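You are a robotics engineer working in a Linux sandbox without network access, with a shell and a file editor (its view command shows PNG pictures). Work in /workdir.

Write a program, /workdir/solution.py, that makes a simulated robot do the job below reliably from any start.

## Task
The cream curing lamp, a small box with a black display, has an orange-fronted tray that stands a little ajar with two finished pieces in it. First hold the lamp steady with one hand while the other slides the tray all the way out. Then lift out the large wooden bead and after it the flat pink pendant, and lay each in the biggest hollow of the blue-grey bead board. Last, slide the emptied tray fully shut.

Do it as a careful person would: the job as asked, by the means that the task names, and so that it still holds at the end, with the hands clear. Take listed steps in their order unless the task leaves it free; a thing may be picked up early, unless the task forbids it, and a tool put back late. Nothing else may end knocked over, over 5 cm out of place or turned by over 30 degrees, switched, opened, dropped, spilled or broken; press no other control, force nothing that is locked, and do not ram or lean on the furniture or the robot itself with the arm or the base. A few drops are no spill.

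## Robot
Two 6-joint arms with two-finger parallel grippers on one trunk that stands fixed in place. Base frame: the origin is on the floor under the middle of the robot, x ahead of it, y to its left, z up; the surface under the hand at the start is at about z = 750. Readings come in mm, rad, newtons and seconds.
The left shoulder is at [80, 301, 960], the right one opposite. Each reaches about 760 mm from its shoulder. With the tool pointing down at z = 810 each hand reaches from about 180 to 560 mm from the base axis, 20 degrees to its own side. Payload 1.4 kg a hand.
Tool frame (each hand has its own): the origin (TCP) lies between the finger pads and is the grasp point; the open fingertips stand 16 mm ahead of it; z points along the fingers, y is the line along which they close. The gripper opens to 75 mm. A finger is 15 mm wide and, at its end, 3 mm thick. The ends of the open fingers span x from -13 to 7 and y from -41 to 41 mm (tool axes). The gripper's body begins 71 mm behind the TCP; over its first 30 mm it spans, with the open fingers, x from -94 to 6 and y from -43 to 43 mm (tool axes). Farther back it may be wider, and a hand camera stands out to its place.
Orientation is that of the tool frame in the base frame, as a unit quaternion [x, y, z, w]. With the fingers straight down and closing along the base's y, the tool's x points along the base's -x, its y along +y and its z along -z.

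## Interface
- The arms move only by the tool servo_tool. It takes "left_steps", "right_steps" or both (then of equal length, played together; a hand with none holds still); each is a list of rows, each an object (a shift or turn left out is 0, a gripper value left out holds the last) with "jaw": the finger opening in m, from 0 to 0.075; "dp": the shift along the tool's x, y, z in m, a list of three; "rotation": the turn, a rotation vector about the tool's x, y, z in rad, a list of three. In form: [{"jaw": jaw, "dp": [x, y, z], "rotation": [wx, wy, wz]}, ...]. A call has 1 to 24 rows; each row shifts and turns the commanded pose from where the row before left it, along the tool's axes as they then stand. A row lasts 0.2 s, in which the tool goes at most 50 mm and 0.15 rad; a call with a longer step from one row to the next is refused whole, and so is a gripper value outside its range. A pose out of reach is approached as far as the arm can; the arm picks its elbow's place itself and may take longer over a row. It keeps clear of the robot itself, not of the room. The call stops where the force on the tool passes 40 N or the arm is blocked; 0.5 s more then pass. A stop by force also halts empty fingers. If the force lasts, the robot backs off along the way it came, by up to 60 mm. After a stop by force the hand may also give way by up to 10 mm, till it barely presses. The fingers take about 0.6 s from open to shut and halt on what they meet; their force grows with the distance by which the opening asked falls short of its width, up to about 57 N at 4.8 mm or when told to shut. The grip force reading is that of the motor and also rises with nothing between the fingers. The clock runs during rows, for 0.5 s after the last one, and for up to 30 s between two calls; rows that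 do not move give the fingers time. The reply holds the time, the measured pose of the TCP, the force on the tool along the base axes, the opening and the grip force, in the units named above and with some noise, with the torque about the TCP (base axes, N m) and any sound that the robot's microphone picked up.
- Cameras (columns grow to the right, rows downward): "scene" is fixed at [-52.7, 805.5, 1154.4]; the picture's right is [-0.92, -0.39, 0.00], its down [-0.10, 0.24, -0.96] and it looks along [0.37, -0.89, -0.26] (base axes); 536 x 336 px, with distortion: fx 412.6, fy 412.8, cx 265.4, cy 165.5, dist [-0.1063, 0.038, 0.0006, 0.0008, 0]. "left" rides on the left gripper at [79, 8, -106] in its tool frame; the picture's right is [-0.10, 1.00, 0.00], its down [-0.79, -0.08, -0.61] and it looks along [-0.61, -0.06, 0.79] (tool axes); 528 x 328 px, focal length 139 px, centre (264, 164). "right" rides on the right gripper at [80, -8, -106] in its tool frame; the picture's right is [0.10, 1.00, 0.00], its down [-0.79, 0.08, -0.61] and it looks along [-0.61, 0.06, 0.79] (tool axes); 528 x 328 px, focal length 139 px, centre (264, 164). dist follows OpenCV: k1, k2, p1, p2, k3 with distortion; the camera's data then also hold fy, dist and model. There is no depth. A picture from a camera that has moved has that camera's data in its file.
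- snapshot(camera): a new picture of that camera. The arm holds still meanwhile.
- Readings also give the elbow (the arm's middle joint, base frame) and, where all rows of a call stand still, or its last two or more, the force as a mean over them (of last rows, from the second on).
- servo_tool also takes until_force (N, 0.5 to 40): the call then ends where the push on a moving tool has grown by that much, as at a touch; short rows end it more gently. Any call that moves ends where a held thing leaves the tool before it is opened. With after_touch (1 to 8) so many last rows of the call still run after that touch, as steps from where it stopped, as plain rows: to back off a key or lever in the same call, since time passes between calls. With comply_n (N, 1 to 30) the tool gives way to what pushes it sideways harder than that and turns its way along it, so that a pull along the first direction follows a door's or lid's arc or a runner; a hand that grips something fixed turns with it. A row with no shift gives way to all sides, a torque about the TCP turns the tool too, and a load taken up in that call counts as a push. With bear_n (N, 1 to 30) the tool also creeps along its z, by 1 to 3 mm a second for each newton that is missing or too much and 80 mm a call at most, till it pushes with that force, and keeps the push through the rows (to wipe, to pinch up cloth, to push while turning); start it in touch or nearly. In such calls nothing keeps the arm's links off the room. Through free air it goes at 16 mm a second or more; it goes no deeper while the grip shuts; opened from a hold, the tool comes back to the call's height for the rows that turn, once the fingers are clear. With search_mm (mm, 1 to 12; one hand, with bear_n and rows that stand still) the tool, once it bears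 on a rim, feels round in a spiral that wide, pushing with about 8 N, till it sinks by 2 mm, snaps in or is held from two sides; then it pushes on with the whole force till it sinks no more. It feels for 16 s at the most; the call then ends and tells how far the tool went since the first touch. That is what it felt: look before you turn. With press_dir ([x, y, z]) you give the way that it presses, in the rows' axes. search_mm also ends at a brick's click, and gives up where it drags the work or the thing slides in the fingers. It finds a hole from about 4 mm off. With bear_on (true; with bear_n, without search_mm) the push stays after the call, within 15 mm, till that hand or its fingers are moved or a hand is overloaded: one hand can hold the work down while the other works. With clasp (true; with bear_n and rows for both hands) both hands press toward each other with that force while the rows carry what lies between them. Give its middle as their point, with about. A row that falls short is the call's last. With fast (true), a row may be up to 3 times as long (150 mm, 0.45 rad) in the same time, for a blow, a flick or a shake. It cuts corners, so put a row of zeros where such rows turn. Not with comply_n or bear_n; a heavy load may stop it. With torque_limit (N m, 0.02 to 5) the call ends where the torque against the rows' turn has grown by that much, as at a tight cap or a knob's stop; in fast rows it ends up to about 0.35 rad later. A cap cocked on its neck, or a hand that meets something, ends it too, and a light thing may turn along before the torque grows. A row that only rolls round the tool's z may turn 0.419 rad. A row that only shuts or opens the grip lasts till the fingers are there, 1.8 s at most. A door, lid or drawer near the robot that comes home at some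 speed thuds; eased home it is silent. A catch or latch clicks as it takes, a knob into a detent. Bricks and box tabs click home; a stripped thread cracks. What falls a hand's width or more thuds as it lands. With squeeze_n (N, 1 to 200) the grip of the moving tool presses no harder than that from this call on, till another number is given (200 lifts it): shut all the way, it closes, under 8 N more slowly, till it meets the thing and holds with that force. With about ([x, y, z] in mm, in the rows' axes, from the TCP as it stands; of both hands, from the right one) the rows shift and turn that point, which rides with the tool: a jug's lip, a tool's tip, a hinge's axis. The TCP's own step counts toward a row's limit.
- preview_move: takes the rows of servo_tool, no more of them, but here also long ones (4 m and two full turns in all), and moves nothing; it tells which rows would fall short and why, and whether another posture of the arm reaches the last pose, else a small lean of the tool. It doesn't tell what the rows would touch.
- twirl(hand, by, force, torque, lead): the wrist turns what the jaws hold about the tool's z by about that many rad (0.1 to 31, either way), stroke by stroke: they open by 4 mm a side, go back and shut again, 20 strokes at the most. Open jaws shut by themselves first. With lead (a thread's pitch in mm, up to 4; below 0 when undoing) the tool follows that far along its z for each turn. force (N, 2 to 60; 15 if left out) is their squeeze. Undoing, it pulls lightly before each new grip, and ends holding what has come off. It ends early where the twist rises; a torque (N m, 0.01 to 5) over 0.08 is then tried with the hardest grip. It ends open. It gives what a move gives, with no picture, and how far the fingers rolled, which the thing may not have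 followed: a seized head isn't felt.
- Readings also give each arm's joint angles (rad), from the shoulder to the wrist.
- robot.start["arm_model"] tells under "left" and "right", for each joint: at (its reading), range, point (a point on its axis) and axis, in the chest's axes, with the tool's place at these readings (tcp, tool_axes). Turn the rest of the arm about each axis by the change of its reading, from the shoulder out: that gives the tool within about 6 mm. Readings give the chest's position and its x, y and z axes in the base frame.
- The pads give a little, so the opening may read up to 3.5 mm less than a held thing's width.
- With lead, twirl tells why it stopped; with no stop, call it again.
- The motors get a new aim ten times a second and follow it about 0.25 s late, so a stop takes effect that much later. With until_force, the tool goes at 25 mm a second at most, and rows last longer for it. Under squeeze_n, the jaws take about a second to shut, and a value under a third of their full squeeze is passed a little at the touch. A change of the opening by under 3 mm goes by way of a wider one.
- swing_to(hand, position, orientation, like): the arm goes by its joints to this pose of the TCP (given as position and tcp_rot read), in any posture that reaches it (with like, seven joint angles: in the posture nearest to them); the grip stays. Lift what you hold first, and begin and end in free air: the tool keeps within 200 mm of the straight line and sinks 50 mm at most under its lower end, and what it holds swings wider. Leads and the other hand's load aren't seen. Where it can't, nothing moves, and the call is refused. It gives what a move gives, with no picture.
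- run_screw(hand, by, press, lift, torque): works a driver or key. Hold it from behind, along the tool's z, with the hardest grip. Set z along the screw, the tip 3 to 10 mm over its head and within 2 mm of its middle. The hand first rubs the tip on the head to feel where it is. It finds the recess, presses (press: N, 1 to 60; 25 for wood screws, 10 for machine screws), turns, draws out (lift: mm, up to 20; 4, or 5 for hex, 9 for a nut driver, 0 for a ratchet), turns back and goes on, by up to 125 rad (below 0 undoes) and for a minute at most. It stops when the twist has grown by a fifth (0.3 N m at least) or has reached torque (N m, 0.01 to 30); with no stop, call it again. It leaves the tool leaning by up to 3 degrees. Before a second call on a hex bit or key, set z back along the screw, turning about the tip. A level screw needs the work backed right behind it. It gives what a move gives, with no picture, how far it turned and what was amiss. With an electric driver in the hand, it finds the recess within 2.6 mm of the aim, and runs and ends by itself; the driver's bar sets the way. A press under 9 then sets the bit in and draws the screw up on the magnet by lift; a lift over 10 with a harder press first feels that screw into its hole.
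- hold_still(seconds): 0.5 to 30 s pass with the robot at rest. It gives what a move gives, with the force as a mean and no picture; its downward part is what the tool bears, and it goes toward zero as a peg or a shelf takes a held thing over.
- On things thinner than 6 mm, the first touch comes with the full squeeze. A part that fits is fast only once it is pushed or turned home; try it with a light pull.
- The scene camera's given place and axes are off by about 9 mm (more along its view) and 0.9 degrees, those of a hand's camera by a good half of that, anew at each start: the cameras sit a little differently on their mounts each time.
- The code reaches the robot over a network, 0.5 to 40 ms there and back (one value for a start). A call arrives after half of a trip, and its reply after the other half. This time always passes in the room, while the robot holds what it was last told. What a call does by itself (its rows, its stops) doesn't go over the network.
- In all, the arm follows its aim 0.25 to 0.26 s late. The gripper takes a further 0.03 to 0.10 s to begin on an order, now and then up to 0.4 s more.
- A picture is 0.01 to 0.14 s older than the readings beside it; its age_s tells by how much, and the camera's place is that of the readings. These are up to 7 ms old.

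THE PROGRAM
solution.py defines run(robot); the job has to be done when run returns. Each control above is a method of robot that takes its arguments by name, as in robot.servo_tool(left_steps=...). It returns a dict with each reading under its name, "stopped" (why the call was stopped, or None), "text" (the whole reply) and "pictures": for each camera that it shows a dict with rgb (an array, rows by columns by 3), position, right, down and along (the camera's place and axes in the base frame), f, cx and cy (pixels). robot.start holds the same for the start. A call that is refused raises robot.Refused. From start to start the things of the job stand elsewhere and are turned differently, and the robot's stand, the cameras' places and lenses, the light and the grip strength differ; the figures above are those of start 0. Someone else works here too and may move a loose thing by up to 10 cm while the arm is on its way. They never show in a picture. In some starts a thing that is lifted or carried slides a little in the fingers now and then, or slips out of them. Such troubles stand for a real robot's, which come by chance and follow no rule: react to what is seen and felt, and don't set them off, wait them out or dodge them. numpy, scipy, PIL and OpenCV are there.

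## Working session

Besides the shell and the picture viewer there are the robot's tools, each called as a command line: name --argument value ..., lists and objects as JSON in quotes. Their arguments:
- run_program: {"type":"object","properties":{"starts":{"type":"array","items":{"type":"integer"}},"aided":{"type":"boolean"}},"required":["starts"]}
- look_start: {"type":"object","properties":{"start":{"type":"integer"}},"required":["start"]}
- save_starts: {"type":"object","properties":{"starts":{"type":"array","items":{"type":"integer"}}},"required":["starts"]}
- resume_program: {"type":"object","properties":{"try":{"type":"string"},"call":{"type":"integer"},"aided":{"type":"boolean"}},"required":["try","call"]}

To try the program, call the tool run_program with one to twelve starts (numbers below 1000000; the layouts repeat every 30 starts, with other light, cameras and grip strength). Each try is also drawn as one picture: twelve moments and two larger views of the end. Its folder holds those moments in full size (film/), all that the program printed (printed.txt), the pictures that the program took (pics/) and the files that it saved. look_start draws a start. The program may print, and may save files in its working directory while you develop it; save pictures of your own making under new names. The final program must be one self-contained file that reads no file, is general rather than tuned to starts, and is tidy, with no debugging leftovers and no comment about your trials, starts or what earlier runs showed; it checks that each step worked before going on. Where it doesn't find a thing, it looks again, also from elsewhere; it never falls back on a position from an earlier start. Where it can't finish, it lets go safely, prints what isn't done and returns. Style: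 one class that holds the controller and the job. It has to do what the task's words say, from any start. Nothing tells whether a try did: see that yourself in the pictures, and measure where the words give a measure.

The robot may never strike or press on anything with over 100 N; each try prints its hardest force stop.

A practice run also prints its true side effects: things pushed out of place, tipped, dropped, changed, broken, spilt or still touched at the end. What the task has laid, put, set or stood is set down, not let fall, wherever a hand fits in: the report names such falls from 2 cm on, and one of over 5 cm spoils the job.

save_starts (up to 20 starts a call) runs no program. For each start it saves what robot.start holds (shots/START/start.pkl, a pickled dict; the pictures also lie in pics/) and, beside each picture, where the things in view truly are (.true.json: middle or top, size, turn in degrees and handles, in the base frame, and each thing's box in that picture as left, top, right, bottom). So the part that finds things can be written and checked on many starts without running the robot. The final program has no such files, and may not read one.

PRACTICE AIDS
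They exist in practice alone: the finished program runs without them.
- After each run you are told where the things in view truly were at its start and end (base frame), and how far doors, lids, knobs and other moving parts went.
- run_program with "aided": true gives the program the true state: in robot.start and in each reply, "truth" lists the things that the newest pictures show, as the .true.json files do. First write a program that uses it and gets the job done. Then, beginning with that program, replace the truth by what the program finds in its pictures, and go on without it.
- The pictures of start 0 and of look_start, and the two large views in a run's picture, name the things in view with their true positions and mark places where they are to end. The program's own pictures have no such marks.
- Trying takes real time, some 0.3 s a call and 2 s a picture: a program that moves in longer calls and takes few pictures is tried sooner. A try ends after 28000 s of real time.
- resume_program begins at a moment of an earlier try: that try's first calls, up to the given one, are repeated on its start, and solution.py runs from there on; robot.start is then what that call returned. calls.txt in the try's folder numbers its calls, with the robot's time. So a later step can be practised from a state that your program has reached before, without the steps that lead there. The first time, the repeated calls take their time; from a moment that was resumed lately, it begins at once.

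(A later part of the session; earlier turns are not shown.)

```bash
cd /workdir && cat src/d_est.py
```

```text
class TrayJob:
    """The two-arm controller and the job."""

    def __init__(self, robot):
        self.robot = robot
        self.readings = {}  #DEV
        self.joints, self.jaws = {}, {}
        self.read(robot.start)
        self.arms = {hand: arm_model(robot.start, hand) for hand in HANDS}
        self.rng = np.random.default_rng(0)
        self.state = np.zeros(42)
        self.covariance = np.zeros((42, 42))
        self.mounts = {}
        for camera, picture in robot.start["pictures"].items():
            spread = np.r_[6, 6, 10, [0.8 * DEG] * 3] if camera == "scene" else np.r_[4, 4, 7, [0.4 * DEG] * 3]
            self.covariance[STATE[camera], STATE[camera]] = np.diag(spread ** 2)
            self.mounts[camera] = camera_pose(picture)
        for hand, arm in self.arms.items():
            self.mounts[hand] = np.linalg.solve(forward(arm, self.joints[hand])[0], self.mounts[hand])
            self.covariance[STATE[hand + " joints"], STATE[hand + " joints"]] = joint_errors(arm, self.joints[hand])
        self.found = set()
        self.travel = 0.0
        self.first_pictures = robot.start["pictures"]
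        self.hints = {"lamp": [], "board": []}
        self.command = dict.fromkeys(HANDS)
        self.sides = {hand: np.zeros(6) for hand in HANDS}
        self.margin = 18.0
        self.slid_from = []
        self.jammed = False
        self.pieces = {}
        self.laid = set()
        self.failed_grasps = []
        self.held = None

    # ------------------------------------------------------------ readings

    def call(self, name, **arguments):
        reply = getattr(self.robot, name)(**arguments)
        self.read(reply)
        return reply

    def read(self, reply):
        self.readings.update(reply)  #DEV
        for hand in HANDS:
            if hand + "_joint angles" in reply:
                self.joints[hand] = np.array(reply[hand + "_joint angles"])[JOINTS]
                self.jaws[hand] = reply[hand + "_gripper_width"]

    def offsets(self, hand):
        return self.state[STATE[hand + " joints"]]

    def angles(self, hand):
        """The true joint angles, as far as they are known."""
        return self.joints[hand] + self.offsets(hand)

    def tool(self, hand):
        return forward(self.arms[hand], self.angles(hand))[0]

    def frame(self, thing):
        return pose(z=TABLE) if thing == "table" else pose(*self.state[STATE[thing]])

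    # ------------------------------------------------------------ seeing

    def eye(self, view, state=None):
        """The pose of the camera that took a view."""
        state = self.state if state is None else state
        mount = self.mounts[view.camera] @ pose(*state[STATE[view.camera]])
        if view.camera == "scene":
            return mount
        return forward(self.arms[view.camera], view.joints + state[STATE[view.camera + " joints"]])[0] @ mount

    def snapshot(self, camera):
        if camera in HANDS and self.joints[camera][2] < 1.5 * STRETCHED:
            self.call("hold_still", seconds=1.5)
        picture = self.call("snapshot", camera=camera)["pictures"][camera]
        if camera in HANDS:
            # The arm may have crept on since its last readings; the picture tells where to.
            tool = camera_pose(picture) @ np.linalg.inv(self.mounts[camera])
            self.joints[camera] = inverse(self.arms[camera], tool, self.joints[camera])[0]
        return self.make_view(camera, picture)

    def make_view(self, camera, picture):
        """Prepare a picture: calibrate on the open fingers in it, and mask what the arms hide."""
        view = SimpleNamespace(camera=camera, picture=picture, channels=channels(picture["rgb"]),
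                               joints=self.joints.get(camera))
        if camera in HANDS and self.jaws[camera] > 70:
            self.see_fingers(view)
        eye = self.eye(view)
        free = np.pad(np.ones(np.array(picture["rgb"].shape[:2]) - 6, np.float32), 3)
        rows, columns = np.indices(free.shape)
        rays = np.dstack([columns - picture["cx"], rows - picture["cy"], 0 * rows + picture["f"]])
        free[behind_box(carry(eye, 20 * rays), eye[:3, 3], BEAM + [[-10], [10]])] = 0.0
        for hand, arm in self.arms.items():
            for finger in finger_points(self.jaws[hand]):
                points = local(eye, carry(self.tool(hand), finger))
                if points[:, 2].min() > 15:
                    hull = cv2.convexHull(project(picture, points).round().astype(np.int32))
                    cv2.fillConvexPoly(free, hull, 0.0)
                    cv2.polylines(free, [hull], True, 0.0, 4 if hand == camera else 10)
            for centre, radius in zip(local(eye, arm_spheres(arm, self.angles(hand))), ARM_RADII):
                if centre[2] > max(1.3 * radius, 0.4 * np.linalg.norm(centre)):
                    middle = project(picture, centre).round().astype(int).tolist()
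                    cv2.circle(free, middle, round(radius * picture["f"] / centre[2]), 0.0, -1)
        view.free = free
        return view

    def see_fingers(self, view):
        """Correct a hand camera's mount by where the open fingers show."""
        def predict(state):
            return np.linalg.inv(self.mounts[view.camera] @ pose(*state[STATE[view.camera]]))

        frame, outline = predict(self.state), finger_outline(self.jaws[view.camera])
        if view.camera not in self.found:
            shifts = np.mgrid[-15:16:1.5, -15:16:1.5, -24:25:3].reshape(3, -1).T
            normals = edge_profiles(view, frame, "dark", outline[0][1], np.zeros(1))[1]
            pixels = project(view.picture, carry(frame, outline[0][1][:, :3]) + shifts[:, None])
            dark = cv2.GaussianBlur(np.maximum(view.channels["dark"], -0.65), (0, 0), 1)
            contrast = (sample(dark, pixels + 1.5 * normals) - sample(dark, pixels - 1.5 * normals)).mean(1)
            frame = pose(*shifts[contrast.argmax()]) @ frame
        fit = fit_outline(view, frame, lambda eye, fine: outline, (3, 2, 1.5, 1), (8, 1.5 * DEG), masked=False)
        if fit.quality > 0.65:
            self.fuse(view, predict, fit)
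            self.found.add(view.camera)

    def innovation(self, view, predict, fit, state):
        """How far the state's prediction lies from a fit, the derivative of that, and its noise."""
        residual = twist_between(fit.frame, predict(state))
        rows = np.array([twist_between(fit.frame, predict(state + step)) - residual for step in 1e-4 * np.eye(42)]).T / 1e-4
        wobble = rows[:, STATE[view.camera]] * np.r_[0.5, 0.5, 0.004 * np.linalg.norm(fit.frame[:3, 3]), [0.15 * DEG] * 3]
        return residual, rows, fit.covariance + wobble @ wobble.T

    def fuse(self, view, predict, fit):
        """One update of the iterated Kalman filter."""
        state = self.state
        for _ in range(3):
            residual, rows, noise = self.innovation(view, predict, fit, state)
            gain = self.covariance @ rows.T @ np.linalg.inv(rows @ self.covariance @ rows.T + noise)
            state = self.state - gain @ (residual + rows @ (self.state - state))
        keep = np.eye(42) - gain @ rows
        self.state, self.covariance = state, keep @ self.covariance @ keep.T + gain @ noise @ gain.T

    def fit_thing(self, view, thing, frame):
        """Fit the lamp or the board from a first guess of its pose in the camera's axes."""
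        spread = (12, 2.5 * DEG)
        if thing == "lamp":
            fit = fit_outline(view, frame, lamp_outline, (5, 3, 2, 1.5), spread)
            if fit.quality > 0.4:
                fit = fit_outline(view, fit.frame, lamp_outline, (2, 1.5, 1), spread, rough_travel(view, fit.frame))
        else:
            fit = fit_outline(view, frame, board_outline, (7, 5, 4, 3, 2, 1.5, 1), spread)
        fit.likeness = likeness(view, fit.frame, thing)
        quality, support, alike = (0.55, 40, 0.75) if thing == "lamp" else (0.7, 60, 0.35)
        eye = local(fit.frame @ pose(z=TOPS[thing]), (0, 0, 0))
        fit.grazing = eye[2] < 0.3 * np.linalg.norm(eye)
        fit.sure = fit.quality > quality and fit.support > support and fit.likeness > alike and not fit.grazing
        return fit

    def observe(self, view, thing, search=True):
        """Look for the lamp or the board in a view, first where it was; the fit, or None."""
        def predict(state):
            return np.linalg.solve(self.eye(view, state), pose(*state[part]))

        def surprise(fit):
            residual, rows, noise = self.innovation(view, predict, fit, self.state)
            return residual @ np.linalg.solve(rows @ self.covariance @ rows.T + noise, residual)

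        part, known, fit = STATE[thing], thing in self.found, None
        drift = np.diag(np.r_[0.3, 0.3, 0.1, 0.1 * DEG, 0.03 * DEG, 0.03 * DEG] ** 2)
        self.fits = []  #DEV
        if known:
            self.covariance[part, part] += drift
            fit = self.fit_thing(view, thing, predict(self.state))
            self.fits = [fit]  #DEV
            fit.d2 = surprise(fit)  #DEV
            if not (fit.sure or fit.quality > 0.7 and fit.support > 22 and not fit.grazing) or surprise(fit) > 25:
                # The play of the joints may have turned the camera by some degrees.
                turns = pose(pitch=[0.07, -0.07, 0, 0], roll=[0, 0, 0.07, -0.07]) if fit.expected > 35 else []
                fits = [fit] + [self.fit_thing(view, thing, turn @ predict(self.state)) for turn in turns]
                fit = max((fit for fit in fits if fit.sure or fit.quality > 0.8 and fit.support > 35 and not fit.grazing),
                          key=lambda fit: fit.support, default=None)
                if fit: fit.d2 = surprise(fit); self.fits.append(fit)  #DEV
        if fit is None and search:
            top = TOPS[thing]
            centre, radius = (self.state[part][:2], 140.0) if known else ((430.0, 0.0), 480.0)
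            plane = np.linalg.solve(self.eye(view), pose(*centre, TABLE + top))
            fits = [self.fit_thing(view, thing, plane @ match @ pose(z=-top))
                    for match in match_pattern(view, plane, thing, radius, 4)]
            self.fits += fits  #DEV
            for f in fits: f.d2 = surprise(f) if known else 0  #DEV
            self.hints[thing] += [(fit.support * fit.likeness, carry(self.eye(view), fit.frame[:3, 3])) for fit in fits]
            fit = max((fit for fit in fits if fit.sure), key=lambda fit: fit.support * fit.likeness, default=None)
        self.note(view, thing, fit)  #DEV
        if fit is None:
            return None
        if known and surprise(fit) > 25:
            # Allow for that play, and for a nudge of the thing; what is still a surprise has been moved.
            self.covariance[part, part] += 100 * drift
            if view.camera in HANDS:
                joints = STATE[view.camera + " joints"]
                self.covariance[joints, joints] += 0.2 * joint_errors(self.arms[view.camera], view.joints)
        if not known or surprise(fit) > 25:
            if not fit.sure:
                return None
            if not known:
                lift, tilt = (1.5, 1.5 * DEG) if thing == "lamp" else (0.5, 0.2 * DEG)
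                self.state[part] = 0, 0, TABLE, 0, 0, 0
                self.covariance[part, :] = self.covariance[:, part] = 0
                self.covariance[part, part] = np.diag(np.r_[0, 0, lift, 0, tilt, tilt] ** 2)
            seen = self.eye(view) @ fit.frame
            self.state[part][[0, 1, 3]] = *seen[:2, 3], np.arctan2(seen[1, 0], seen[0, 0])
            self.covariance[part, part] += np.diag(np.r_[60, 60, 0, 0.3, 0, 0] ** 2)
        self.fuse(view, predict, fit)
        self.found.add(thing)
        self.hints[thing].clear()
        if fit.travel is not None:
            self.travel = fit.travel
        return fit

    def resting_place(self, eye, point, name):
        """Where a piece lies that is seen from the eye toward a point: on the lamp, the tray, the board or the table."""
        levels = [("lamp top", "lamp", LAMP_TOP, [(-66, 66, -51, 51)]),
                  ("tray", "lamp", TRAY_FLOOR, [slid(PAN, self.travel)[:, :2].T.ravel()]),
                  ("big hollow", "board", HOLLOW_FLOOR, [BIG_HOLLOW]), ("small hollow", "board", HOLLOW_FLOOR, SMALL_HOLLOWS),
                  ("board top", "board", BOARD_TOP - 3 * (name == "bead"), [BOARD]), ("table", "table", 0.0, None)]
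        for on, thing, height, areas in levels:
            a, b = local(self.frame(thing), [eye, point])
            x, y, _ = a + (b - a) * (height + PIECES[name].middle - a[2]) / (b[2] - a[2])
            if areas is None or any(within(area, x, y) for area in areas):
                return resting(on, thing, x, y, height)

    def where(self, place):
        return carry(self.frame(place.thing), place.at)

    def veiled(self, view, name, place):
        """Whether the orange front, which lends its colour to all behind it, covers some of a piece at that place."""
        disc = self.where(place) + circle(0, 0, 0.6 * PIECES[name].radius, PIECES[name].middle, 8)[:, :3]
        lamp = self.frame("lamp")
        return behind_box(local(lamp, disc), local(lamp, self.eye(view)[:3, 3]), slid(PANEL, self.travel) + [[-1], [1]]).any()

    def table_room(self, view, middle, radius, spared=0.0):
        """A function for how far points lie, seen from above, from the clutter that a view shows round a spot."""
        room = bare_table(view, np.linalg.solve(self.eye(view), pose(*middle)), radius, 2.5, spared)
        return lambda points: map_coordinates(room, np.moveaxis((points - middle + radius)[..., 1::-1] / 2.5, -1, 0), order=1)

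    def see_piece(self, view, name, near, radius):
        """The place of the piece that a view shows closest to a point, or None."""
        eye, places = self.eye(view), []
        plane = pose(*near) @ pose(z=PIECES[name].middle)

        def plane_at(place):
            return np.linalg.solve(eye, self.frame(place.thing) @ pose(*place.at) @ pose(z=PIECES[name].middle))

        for spot in colour_spots(view, np.linalg.solve(eye, plane), name, radius)[:40]:
            middle = measure_piece(view, plane_at(self.resting_place(eye[:3, 3], carry(plane, spot), name)), name)
            if middle is not None:
                place = self.resting_place(eye[:3, 3], carry(eye, middle), name)
                places += [place] * (not self.veiled(view, name, place))
        place = min(places, key=lambda place: np.linalg.norm(self.where(place) - near), default=None)
        if place and name == "pendant":
            place.loop = loop_heading(view, plane_at(place) @ pose(z=-2))
        self.note3(view, name, place, places, near, radius)  #DEV
        return place

    def note(self, view, thing, fit): pass  #DEV
    def note3(self, *a): pass  #DEV
```

```bash
cd /workdir && cat src/e_move.py
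```

```text
    # ------------------------------------------------------------ moving

    def follow(self, hand, path, jaw=None, lead=1.0):
        """Run through joint angles, leading each joint by that share of the lag that its friction causes."""
        arm, q = self.arms[hand], self.joints[hand]
        if self.command[hand] is None:
            self.take_command(hand)
        drag, sag = joint_lags(arm, q)
        side = self.sides[hand]
        extra = np.clip(self.command[hand] - q - sag - side * drag, -drag, drag)
        aim, rows = forward(arm, self.command[hand])[0], []
        for target in np.asarray(path) - self.offsets(hand):
            drag, sag = joint_lags(arm, target)
            turned = np.clip(side + 4 * (target - q) / drag, -1, 1)
            extra = extra * np.exp(-np.abs(target - q) / (15 * DEG) - 0.35 * np.abs(turned - side))
            creep = abs(target[2] - q[2]) / 0.025 * (min(target[2], q[2]) < STRETCHED)
            side, q = turned * lead, target
            lag = sag + side * drag + extra * lead
            goal = forward(arm, q + lag)[0]
            step = twist_between(aim, goal)
            for left in range(int(max(np.linalg.norm(step[:3]) / 48, np.linalg.norm(step[3:]) / 0.145, creep)) + 1, 0, -1):
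                step = twist_between(aim, goal) / left
                rows.append({"dp": (step[:3] / 1000).tolist(), "rotation": step[3:].tolist()})
                aim = aim @ from_twist(step)
        before = self.joints[hand], self.command[hand], self.sides[hand]  #DEV
        if jaw is not None and not self.holds(hand):
            rows[0]["jaw"] = jaw / 1000
        self.command[hand] = None
        for first in range(0, len(rows), 24):
            reply = self.call("servo_tool", **{hand + "_steps": rows[first:first + 24]})
            if reply["stopped"]:
                raise RuntimeError(f"the {hand} hand was stopped: {reply['stopped']}")
            if "out of reach" in reply["text"]:
                self.margin += 0.0 if "other arm" in reply["text"] else 8.0
                if np.linalg.norm(self.miss(hand, forward(arm, path[-1])[0])) > 15:
                    raise RuntimeError(f"the {hand} arm could not follow its way")
                return
        self.command[hand], self.sides[hand] = q + lag, side
        self.note4(hand, before, np.asarray(path) - self.offsets(hand), lead < 1)  #DEV

    def take_command(self, hand):
        """Set the arm's commanded pose, unknown at the start and after a stop, to a known one."""
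        q = self.joints[hand]
        here = forward(self.arms[hand], q)[0]
        try:
            self.call("swing_to", hand=hand, position=here[:3, 3].tolist(), like=np.insert(q, 2, 0.0).tolist(),
                      orientation=Rotation.from_matrix(here[:3, :3]).as_quat().tolist())
        except self.robot.Refused as refusal:
            print(f"The {hand} arm goes on from its measured pose: {refusal}")
        self.command[hand], self.sides[hand] = q, np.zeros(6)

    def relax(self, hand):
        """Lead the joints by less than their friction, so that the hand stays where it is and presses on nothing."""
        self.follow(hand, [self.angles(hand)], lead=0.4)

    def holds(self, hand):
        return self.held is not None and self.held.hand == hand

    def miss(self, hand, goal):
        """The way from the fingertips to where the goal has them."""
        return carry(goal, TIP) - carry(self.tool(hand), TIP)

    def move(self, hand, goal, step=20.0, tolerance=None, jaw=None):
        """Go straight to a pose in rows of the given length; then correct till it is met within the tolerance."""
        for _ in range(6 if tolerance else 1):
            here = self.tool(hand)
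            way = twist_between(here, goal)
            shares = eased(max(np.linalg.norm(way[:3]) / step, np.linalg.norm(way[3:]) / 0.1))
            poses = np.array([here @ from_twist(way * share) for share in shares])
            path, short = inverse(self.arms[hand], poses, np.tile(self.angles(hand), (len(poses), 1)), 0.03)
            if short.max() > 5:
                raise RuntimeError(f"the {hand} hand cannot reach its goal")
            self.follow(hand, path, jaw)
            jaw = None
            if tolerance and np.linalg.norm(self.miss(hand, goal)) < tolerance:
                break
        if tolerance and np.linalg.norm(self.miss(hand, goal)) > tolerance + 5:
            self.command[hand] = None
            raise RuntimeError(f"the {hand} hand does not settle at its goal")

    def rise(self, hand):
        """Lift the hand to the transit height: straight up, or drawing in if the arm is too short for that."""
        here, arm = self.tool(hand), self.arms[hand]
        way = TRANSIT - carry(here, TIP)[2]
        if way > 8:
            goals = pose(*np.outer(arm.base - here[:2, 3], [0, 0.03, 0.06, 0.1])) @ raised(here)
            short = inverse(arm, goals, np.tile(self.angles(hand), (len(goals), 1)), 0.03)[1]
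            self.move(hand, goals[np.argmax(short < 2)], min(12, way / 6))

    def go(self, hand, goal, jaw=None):
        """Go by the joints to a pose at transit height or above, on a way that bends round the other arm."""
        def path(bend, shares):
            return start + (end - start) * shares[:, None] + bend[..., None, :] * np.sin(np.pi * shares)[:, None]

        def cost(*bend):
            bend = np.stack(bend, -1)
            q = path(bend, np.linspace(0, 1, 16)[1:-1])
            spheres = arm_spheres(arm, q)
            lowest = np.minimum((spheres[..., 2] - ARM_RADII).min(-1), carry(forward(arm, q)[0], TIP)[..., 2])
            total = crowding(arm_gap(spheres, other) - 10, 40) + crowding(self.frame_gap(hand, q), self.margin)
            total += crowding(lowest - TRANSIT + 30, 25) + crowding(np.minimum(q - arm.limits[0], arm.limits[1] - q).min(-1), 0.04)
            return (total.mean(-1) + total.max(-1)) / 2 + (bend ** 2).sum(-1)

        self.rise(hand)
        arm, start = self.arms[hand], self.angles(hand)
        end, short = inverse(arm, goal, margin=0.05)
        if short > 5:
            raise RuntimeError(f"the {hand} hand cannot reach its goal")
        other, bend = arm_spheres(self.arms[OTHER[hand]], self.angles(OTHER[hand])), np.zeros(6)
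        total = cost(*bend)
        if total > 0.3:
            widest = np.array([0.5, 0.7, 0.7, 0.4, 0.01, 0.8])
            other_bend, other_total = self.search(cost, -widest, widest, 300)
            self.say('bend', hand, total, other_total, other_bend)  #DEV
            if other_total < total:
                bend, total = other_bend, other_total
        if total > COST_LIMIT:
            raise RuntimeError(f"the {hand} hand has no free way to its goal")
        q = path(bend, np.linspace(0, 1, 40))
        lengths = (np.linalg.norm(np.diff(points, axis=0), axis=1).sum() for points in (forward(arm, q)[0][:, :3, 3] / 40, q / 0.13))
        self.follow(hand, path(bend, eased(max(lengths) + 1)), jaw)
        if np.linalg.norm(self.miss(hand, goal)) > 25:
            self.command[hand] = None
            raise RuntimeError(f"the {hand} hand fell short of its goal")

    def park(self, hand):
        """Tuck the hand in at its own side, high above the table."""
        x, y = self.arms[hand].base
        goal = tool_pose(x + 190, y + 120 * np.sign(y), TABLE + 230, 0.56 * np.sign(y), 0.15)
        if np.linalg.norm(self.miss(hand, goal)) > 20:
            self.go(hand, goal, jaw=75)

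    def grip(self, hand, jaw, **options):
        self.call("servo_tool", **{hand + "_steps": [{"jaw": min(jaw, 75) / 1000}]}, **options)

    # ------------------------------------------------------------ planning

    def search(self, cost, low, high, count=800):
        """The parameters between low and high that cost least, and their cost."""
        low, high = np.array(low, float), np.array(high, float)
        trials = self.rng.uniform(low, high, (count, len(low)))
        costs = cost(*trials.T)
        for spread in (0.15, 0.1, 0.06, 0.04, 0.02):
            best = np.argsort(costs)[:12]
            more = np.repeat(trials[best], 12, 0)
            more = np.clip(more + spread * (high - low) * self.rng.normal(size=more.shape), low, high)
            trials, costs = np.r_[trials[best], more], np.r_[costs[best], cost(*more.T)]
        return trials[costs.argmin()], costs.min()

    def frame_gap(self, hand, q):
        """How far the hand stays outside the room that the robot keeps round its beam, post and shoulder."""
        arm = self.arms[hand]
        tool = forward(arm, q)[0]
        centres, radii = carry(tool, HAND_SPHERES[:, :3]), HAND_SPHERES[:, 3]
        shoulder = np.hypot(np.linalg.norm(centres[..., :2] - arm.base, axis=-1), np.maximum(centres[..., 2] - 1000, 0))
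        body = np.min([box_distance(centres, BEAM) - 10, box_distance(centres, POST) - 10, shoulder - 48], 0) - radii
        fingers = box_distance(carry(tool, finger_points(75, 6).reshape(-1, 3)), BEAM) - 8
        return np.minimum(body.min(-1), fingers.min(-1))

    def lamp_gap(self, points, radii, travel):
        """Least distance of spheres from the lamp's body, and from the tray's front."""
        points = local(self.frame("lamp"), points)
        front = np.minimum(box_distance(points, slid(PANEL, travel)), box_distance(points, slid(KNOB, travel), 5))
        return (box_distance(points, LAMP_BODY, 6) - radii).min(-1), (front - radii).min(-1)

    def strain(self, hand, goal, travel=None, other=None):
        """Cost of tool poses for reach and for the room round the hand's body and camera."""
        q, short = inverse(self.arms[hand], goal, margin=0.09)
        spheres = arm_spheres(self.arms[hand], q)
        cost = np.where(short > 0.5, COST_LIMIT + short, 0)
        cost += 5 * np.maximum(0.9 - q[..., 2], 0) ** 2 + 25 * np.maximum(STRETCHED - q[..., 2], 0) ** 2
        cost += crowding(self.frame_gap(hand, q), self.margin)
        cost += 0.3 * crowding((spheres[..., 2] - ARM_RADII).min(-1) - TABLE, 70)
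        if travel is not None:
            cost += crowding(np.minimum(*self.lamp_gap(spheres, ARM_RADII, travel)), 12)
        if other is not None:
            gap = arm_gap(spheres, other)
            cost += crowding(gap + 15, 80) + 0.5 * crowding(gap - 20, 20)
        return cost

    def hidden(self, point, eyes):
        """Whether the beam, the lamp or the tray's front hides a point from the eyes."""
        hidden = behind_box(point, eyes, BEAM)
        if "lamp" in self.found:
            point, eyes = local(self.frame("lamp"), point), local(self.frame("lamp"), eyes)
            for box in (LAMP_BODY, slid(PANEL, self.travel)):
                grown = box + [[-12, -12, 0], [12, 12, 0]]
                hidden |= behind_box(point, eyes, grown if box_distance(point, grown) > 0 else box - [0, 0, 1])
        return hidden

    def blindness(self, hand, tools, points):
        """Cost of tool poses for each of the points that the hand's camera would not show."""
        eyes = tools @ self.mounts[hand]
        total = 0.0
        for point in points:
            right, down, ahead = np.einsum("...i,...ij->j...", point - eyes[..., :3, 3], eyes[..., :3, :3])
            off = np.maximum(np.abs(np.arctan2(down, ahead) - SIGHT) - 0.3, np.abs(np.arctan2(right, ahead)) - 0.9)
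            total += np.maximum(np.clip(off / 0.12, 0, 1), self.hidden(point, eyes[..., :3, 3]))
        return total / len(points)

    def look_at(self, hands, points, distance, avoid=()):
        """Take a picture of some points from about that distance, from as steeply above as one of the hands can."""
        def goal(x, y, z, yaw, lean):
            return tool_pose(middle[0] + x, middle[1] + y, z, yaw, lean)

        def cost(*v):
            tool = goal(*v)
            eye = tool @ self.mounts[hand]
            ray = middle - eye[:, :3, 3]
            right, down, ahead = np.einsum("ni,nij->jn", ray, eye[:, :3, :3])
            length = np.linalg.norm(ray, axis=1)
            total = 25 * (np.arctan2(down, ahead) - SIGHT) ** 2 + 6 * np.arctan2(right, ahead) ** 2
            total += 12 * np.log(length / distance) ** 2 + 3 * np.arccos(-ray[:, 2] / length) ** 2
            total += 0.1 * (3 - np.einsum("nij,ij->n", tool[:, :3, :3], self.tool(hand)[:3, :3]))
            for earlier in avoid:
                total += 4 * np.exp(-((eye[:, :3, 3] - earlier) ** 2).sum(1) / 90 ** 2)
            return total + 6 * self.blindness(hand, tool, points) + self.strain(hand, tool)

        middle = np.mean(points, 0)
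        options = {}
        for hand in hands:
            best, total = self.search(cost, (-260, -260, TRANSIT, -np.pi, -0.15), (200, 260, TABLE + 300, np.pi, 0.6))
            options[hand] = total + 0.003 * np.linalg.norm(self.miss(hand, goal(*best))), goal(*best)
        hand = min(options, key=lambda hand: options[hand][0])
        self.park(OTHER[hand])
        self.go(hand, options[hand][1], jaw=75)
        return self.snapshot(hand)
```

```bash
cd /workdir && cat src/f_tray.py
```

```text
    # ------------------------------------------------------------ finding the lamp and the board

    def free_hands(self):
        return [hand for hand in HANDS if not self.holds(hand)]

    def survey(self, thing):
        """Search the table for the lamp or the board, first where a picture hinted at it."""
        spots = [(430, 100), (450, -160), (300, -350), (560, 180), (560, -20), (300, 330), (500, -380), (300, 0)]
        spots.sort(key=lambda spot: spot[1] * (1 if thing == "board" else -1))
        eyes = []
        for spot in spots + spots[:4]:
            if thing in self.found:
                return
            score, hint = max(self.hints[thing], key=lambda hint: hint[0], default=(0, None))
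            self.hints[thing].clear()
            point = hint if score > 8 and len(eyes) % 3 < 2 else np.array([*spot, TABLE])
            view = self.look_at(self.free_hands(), [point], 340, eyes)
            eyes.append(self.eye(view)[:3, 3])
            self.observe(view, thing)
        if thing not in self.found:
            raise RuntimeError(f"the {thing} was not found")

    def inspect(self, thing, hands=None):
        """Measure the board, or the lamp and its tray, from close by; look from elsewhere if need be; the last view."""
        eyes = []
        for distance in (215, 280, 340, 240):
            self.survey(thing)
            front = [(x, PANEL[0, 1] - self.travel - 1, z) for x, z in ((-55, 56), (0, 40), (55, 56))]
            marks = LAMP_MARKS + front if thing == "lamp" else [(0, 15, BOARD_TOP)]
            view = self.look_at(hands or self.free_hands(), carry(self.frame(thing), marks),
                                distance + 40 * (thing == "board"), eyes)
            eyes.append(self.eye(view)[:3, 3])
            fit = self.observe(view, thing)
            if fit and fit.sure and (thing == "board" or fit.travel is not None or hands):
                return view
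            if not fit and len(eyes) == 3:
                self.found.discard(thing)
        raise RuntimeError(f"the {thing} was not seen clearly")

    def find_things(self):
        views = [self.make_view(camera, picture) for camera, picture in self.first_pictures.items()]
        self.first_pictures = {}
        for thing in ("lamp", "board"):
            for view in views:
                self.observe(view, thing)
        self.inspect("board")
        # Both hands work at the lamp, so both cameras have to have seen it.
        for hand in ("right", "left"):
            self.inspect("lamp", [hand])
        return True

    def stays(self, thing, hand):
        """Check by a new picture that the lamp or the board still stands where the plan has it."""
        marks = np.array([[-60, 0, 0], [60, 0, 0]])
        before = carry(self.frame(thing), marks)
        if not any(self.observe(self.snapshot(camera), thing) for camera in (hand, "scene", OTHER[hand])):
            raise RuntimeError(f"the {thing} is not to be seen where it was")
        if np.linalg.norm(carry(self.frame(thing), marks) - before, axis=1).max() > 15:
            raise RuntimeError(f"the {thing} is no longer where it was")

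    # ------------------------------------------------------------ the tray

    def hook_poses(self, v, travel):
        """Poses in which one finger dips in behind the tray's front, and has drawn it all the way out."""
        x, gap, yaw, lean, tilt, swing = v
        point = (TIP[0], np.sign(np.cos(yaw)) * HOOK_JAW / 2, TIP[2])
        point = np.broadcast_arrays(*point)
        inside = tool_pose(x, PANEL[1, 1] - travel + gap, 47, yaw, lean, tilt, point)
        outside = tool_pose(x, PANEL[1, 1] - TRAY_STROKE, 47, yaw, lean, tilt + swing, point)
        # A tilted finger meets the front's top edge before its tip does.
        outside[..., 1, 3] += np.maximum(0, 10 * outside[..., 1, 2] / -outside[..., 2, 2])
        return self.frame("lamp") @ inside, self.frame("lamp") @ outside

    def plan_hold(self, hand, tools):
        """How a hand best presses on the lamp (in its frame) while the other works at these tool poses, and the cost."""
        def hold(x, y, yaw, lean, tilt):
            return tool_pose(x, y, LAMP_TOP + TIP_RADIUS, yaw, lean, tilt)

        def cost(x, y, *turns):
            tool = self.frame("lamp") @ hold(x, y, *turns)
            total = (x ** 2 + (y - 20) ** 2) / 50 ** 2 + 5 * slant(tool) ** 2
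            total += crowding(np.hypot(x - START_KEY[0], y - START_KEY[1]) - 20, 20)
            return total + np.maximum(self.strain(hand, tool, self.travel, swept),
                                      self.strain(hand, raised(tool, TRANSIT + 10), None, swept))

        worker = self.arms[OTHER[hand]]
        swept = arm_spheres(worker, inverse(worker, np.r_[tools, raised(tools)])[0])
        best, total = self.search(cost, (-58, -8, -np.pi, -0.3, -0.55), (58, 43, np.pi, 0.6, 0.55))
        return hold(*best), total

    def plan_opening(self):
        """Choose the hand that pulls, its hook, and where and how the other presses on the lamp."""
        travel, plans = self.travel, []
        fingers = finger_points(HOOK_JAW).reshape(-1, 3)

        def cost(*v):
            inside, outside = self.hook_poses(v, travel)
            total = 0.5 * (v[0] / 40) ** 2 + 4 * (v[2] - heading) ** 2 + 2 * v[3] ** 2 + 6 * v[4] ** 2 + 3 * v[5] ** 2
            gap = np.min([self.lamp_gap(carry(pose(z=up) @ inside, fingers), 0, travel) for up in (0, 8, 25)], (0, 1))
            total += crowding(gap, 5) + 0.1 * crowding(gap, 8)
            return total + np.max([self.strain(hand, inside, travel), self.strain(hand, outside, TRAY_STROKE),
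                                   *(self.strain(hand, raised(end)) for end in (inside, outside))], 0)

        for hand in HANDS:
            for heading in (0, np.pi):
                hook, total = self.search(cost, (-42, 2, heading - 0.4, -0.2, -0.3, -0.3),
                                          (42, max(min(travel - 4, 14), 3), heading + 0.4, 0.55, 0.3, 0.3))
                if total < COST_LIMIT:
                    hold, more = self.plan_hold(OTHER[hand], np.array(self.hook_poses(hook, travel)))
                    plans.append(SimpleNamespace(cost=total + more, puller=hand, holder=OTHER[hand], hook=hook, hold=hold))
        if not plans:
            raise RuntimeError("the tray is out of reach")
        return min(plans, key=lambda plan: plan.cost)

    def hold_lamp(self, hand, hold, depth):
        """Press the shut fingertips on the lamp's top, by aiming that far below it."""
        self.go(hand, raised(self.frame("lamp") @ hold, TRANSIT + 10), jaw=75)
        self.stays("lamp", hand)
        goal = self.frame("lamp") @ hold
        self.grip(hand, 0)
        self.move(hand, pose(z=14) @ goal, 10, tolerance=3)
        self.move(hand, pose(z=-depth) @ goal, 4)
        self.note2('hold', hand, goal)  #DEV
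        if abs(self.miss(hand, goal)[2]) > 6:
            raise RuntimeError("the hand does not rest on the lamp")
        return True

    def steady_lamp(self, hand, grasp):
        """Rest a hand on the lamp if there is room beside the other hand's grasp; true in that case."""
        hold, cost = self.plan_hold(hand, grasp[None])
        self.say('steady', hand, cost, hold[:3, 3], slant(hold))  #DEV
        steady = cost < COST_LIMIT / 3 and self.attempt(self.hold_lamp, hand, hold, 8)
        if not steady:
            self.park(hand)
        self.observe(self.snapshot(OTHER[hand]), "lamp", search=False)
        return steady

    def push_on(self, hand, goal, way, lag):
        """Slide the tray to the goal, and aim ever farther beyond till its stop holds the fingers back by that lag."""
        self.move(hand, goal, 5)
        for beyond in lag + np.array([3.5, 6.5, 9.5]):
            aim = pose(*(way * beyond)) @ goal
            self.move(hand, aim, 2.5)
            self.note2('leaned', hand, goal)  #DEV
            if lag < self.miss(hand, aim) @ way < beyond + 4:
                break

    def pull_tray(self):
        """Hold the lamp with one hand, and draw the tray out with a finger of the other."""
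        plan = self.plan_opening()
        self.say('plan', plan.cost, plan.puller, plan.hook, plan.hold[:3, 3], slant(plan.hold))  #DEV
        hand = plan.puller
        self.park(hand)
        self.hold_lamp(plan.holder, plan.hold, 12)
        self.go(hand, raised(self.hook_poses(plan.hook, self.travel)[0]), jaw=HOOK_JAW)
        self.stays("lamp", hand)
        self.move(hand, pose(z=32) @ self.hook_poses(plan.hook, self.travel)[0], 12)
        self.observe(self.snapshot(hand), "lamp", search=False)
        inside, outside = self.hook_poses(plan.hook, self.travel)
        self.move(hand, pose(z=22) @ inside, 6, tolerance=2)
        self.move(hand, inside, 5)
        self.note2('hook', hand, inside)  #DEV
        if np.linalg.norm(self.miss(hand, inside)) > 7:
            raise RuntimeError("the finger did not get in behind the tray's front")
        way = -self.frame("lamp")[:3, 1]
        under_way = inside @ from_twist(twist_between(inside, outside) * min(0.8, 24 / (TRAY_STROKE - self.travel)))
        self.slid_from.append(self.travel)
        self.move(hand, under_way, 4)
        self.note2('under way', hand, under_way)  #DEV
        if self.miss(hand, under_way) @ way > 10:
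            self.relax(hand)
            raise RuntimeError("the tray does not slide")
        self.push_on(hand, outside, way, 5.0)
        self.travel = TRAY_STROKE
        self.move(hand, pose(*(-6 * way)) @ outside, 3)
        self.rise(hand)
        self.park(plan.holder)

    def try_slide(self, slide):
        """Slide the tray, unless it has twice refused to move on from where it stands."""
        self.jammed = sum(abs(self.travel - earlier) < 2 for earlier in self.slid_from) > 1
        if not self.jammed:
            slide()

    def open_tray(self):
        """Pull the tray out unless it is seen to be; true in that case."""
        self.inspect("lamp")
        if self.travel > TRAY_STROKE - 2.5:
            return True
        self.try_slide(self.pull_tray)
        return False

    def push_pose(self, x, z, yaw, lean, tilt, travel):
        """The shut fingers against the outside of the tray's front, in the lamp's frame."""
        tool = tool_pose(x, 0, z, yaw, lean, tilt)
        points = carry(tool, finger_points(0, 30).reshape(-1, 3))
        before = (points[..., 2] < PANEL[1, 2] + 1) & (np.abs(points[..., 0]) < PANEL[1, 0] + 1)
        tool[..., 1, 3] += PANEL[0, 1] - travel - np.where(before, points[..., 1], -99).max(-1)
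        return tool

    def plan_shutting(self):
        lamp, travel, plans = self.frame("lamp"), self.travel, []
        fingers = finger_points(0, 30).reshape(-1, 3)

        def ends(x, z, yaw, lean, tilt, more_lean, more_tilt):
            return self.push_pose(x, z, yaw, lean + more_lean, tilt + more_tilt, travel), self.push_pose(x, z, yaw, lean, tilt, 0)

        def cost(*v):
            out, shut = ends(*v)
            total = (v[0] / 60) ** 2 + 2 * slant(shut) ** 2 + 3 * (v[5] ** 2 + v[6] ** 2) + ((v[1] - 38) / 15) ** 2
            points = carry(shut, fingers)
            shielded = (points[..., 2] < PANEL[1, 2] + 6) & (np.abs(points[..., 0]) < PANEL[1, 0] + 1)
            total += crowding(np.where(shielded, 99, box_distance(points, LAMP_BODY, 6)).min(1), 7)
            total += ((PANEL[0, 1] - carry(shut, TIP)[:, 1]) / 12) ** 2
            total += 3 * self.blindness(hand, raised(lamp @ pose(y=-14) @ out), carry(lamp, LAMP_MARKS))
            for tool, at in ((out, travel), (shut, 0)):
                total += crowding(box_distance(carry(tool, fingers), slid(KNOB, at)).min(1), 6)
            return total + np.max([self.strain(hand, lamp @ pose(y=-14) @ out, travel), self.strain(hand, lamp @ shut, 0),
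                                   *(self.strain(hand, raised(lamp @ pose(y=-14) @ end)) for end in (out, shut))], 0)

        for hand in HANDS:
            v, total = self.search(cost, (-48, 30, -np.pi, -0.25, -0.45, -0.3, -0.3), (48, 46, np.pi, 0.5, 0.45, 0.3, 0.3))
            plans.append((total, hand, *ends(*v)))
            self.say('shut plan', total, hand, v)  #DEV
        total, *plan = min(plans, key=lambda plan: plan[0])
        if total > COST_LIMIT:
            raise RuntimeError("the tray's front is out of reach")
        return plan

    def push_tray(self):
        """Ease the tray home with the shut fingers."""
        hand, out, shut = self.plan_shutting()
        self.park(OTHER[hand])
        clear = pose(y=-14)
        self.go(hand, raised(self.frame("lamp") @ clear @ out), jaw=75)
        self.stays("lamp", hand)
        lamp = self.frame("lamp")
        self.grip(hand, 0)
        self.move(hand, pose(z=36) @ lamp @ clear @ out, 12, tolerance=4)
        self.move(hand, lamp @ clear @ out, 8)
        self.note2('front', hand, lamp @ clear @ out)  #DEV
        if self.miss(hand, lamp @ clear @ out)[2] < -8:
            raise RuntimeError("the fingers did not get down before the tray's front")
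        self.slid_from.append(self.travel)
        self.travel = 0.0
        self.push_on(hand, lamp @ shut, lamp[:3, 1], 2.5)
        self.move(hand, lamp @ clear @ shut, 5)
        self.rise(hand)

    def shut_tray(self):
        """Push the tray in unless it is seen to be shut; true in that case."""
        self.inspect("lamp")
        if self.travel < 1.5:
            return True
        self.try_slide(self.push_tray)
        return False

    def note2(self, *a): pass  #DEV
    def say(self, *a): pass  #DEV
    def note4(self, *a): pass  #DEV
```

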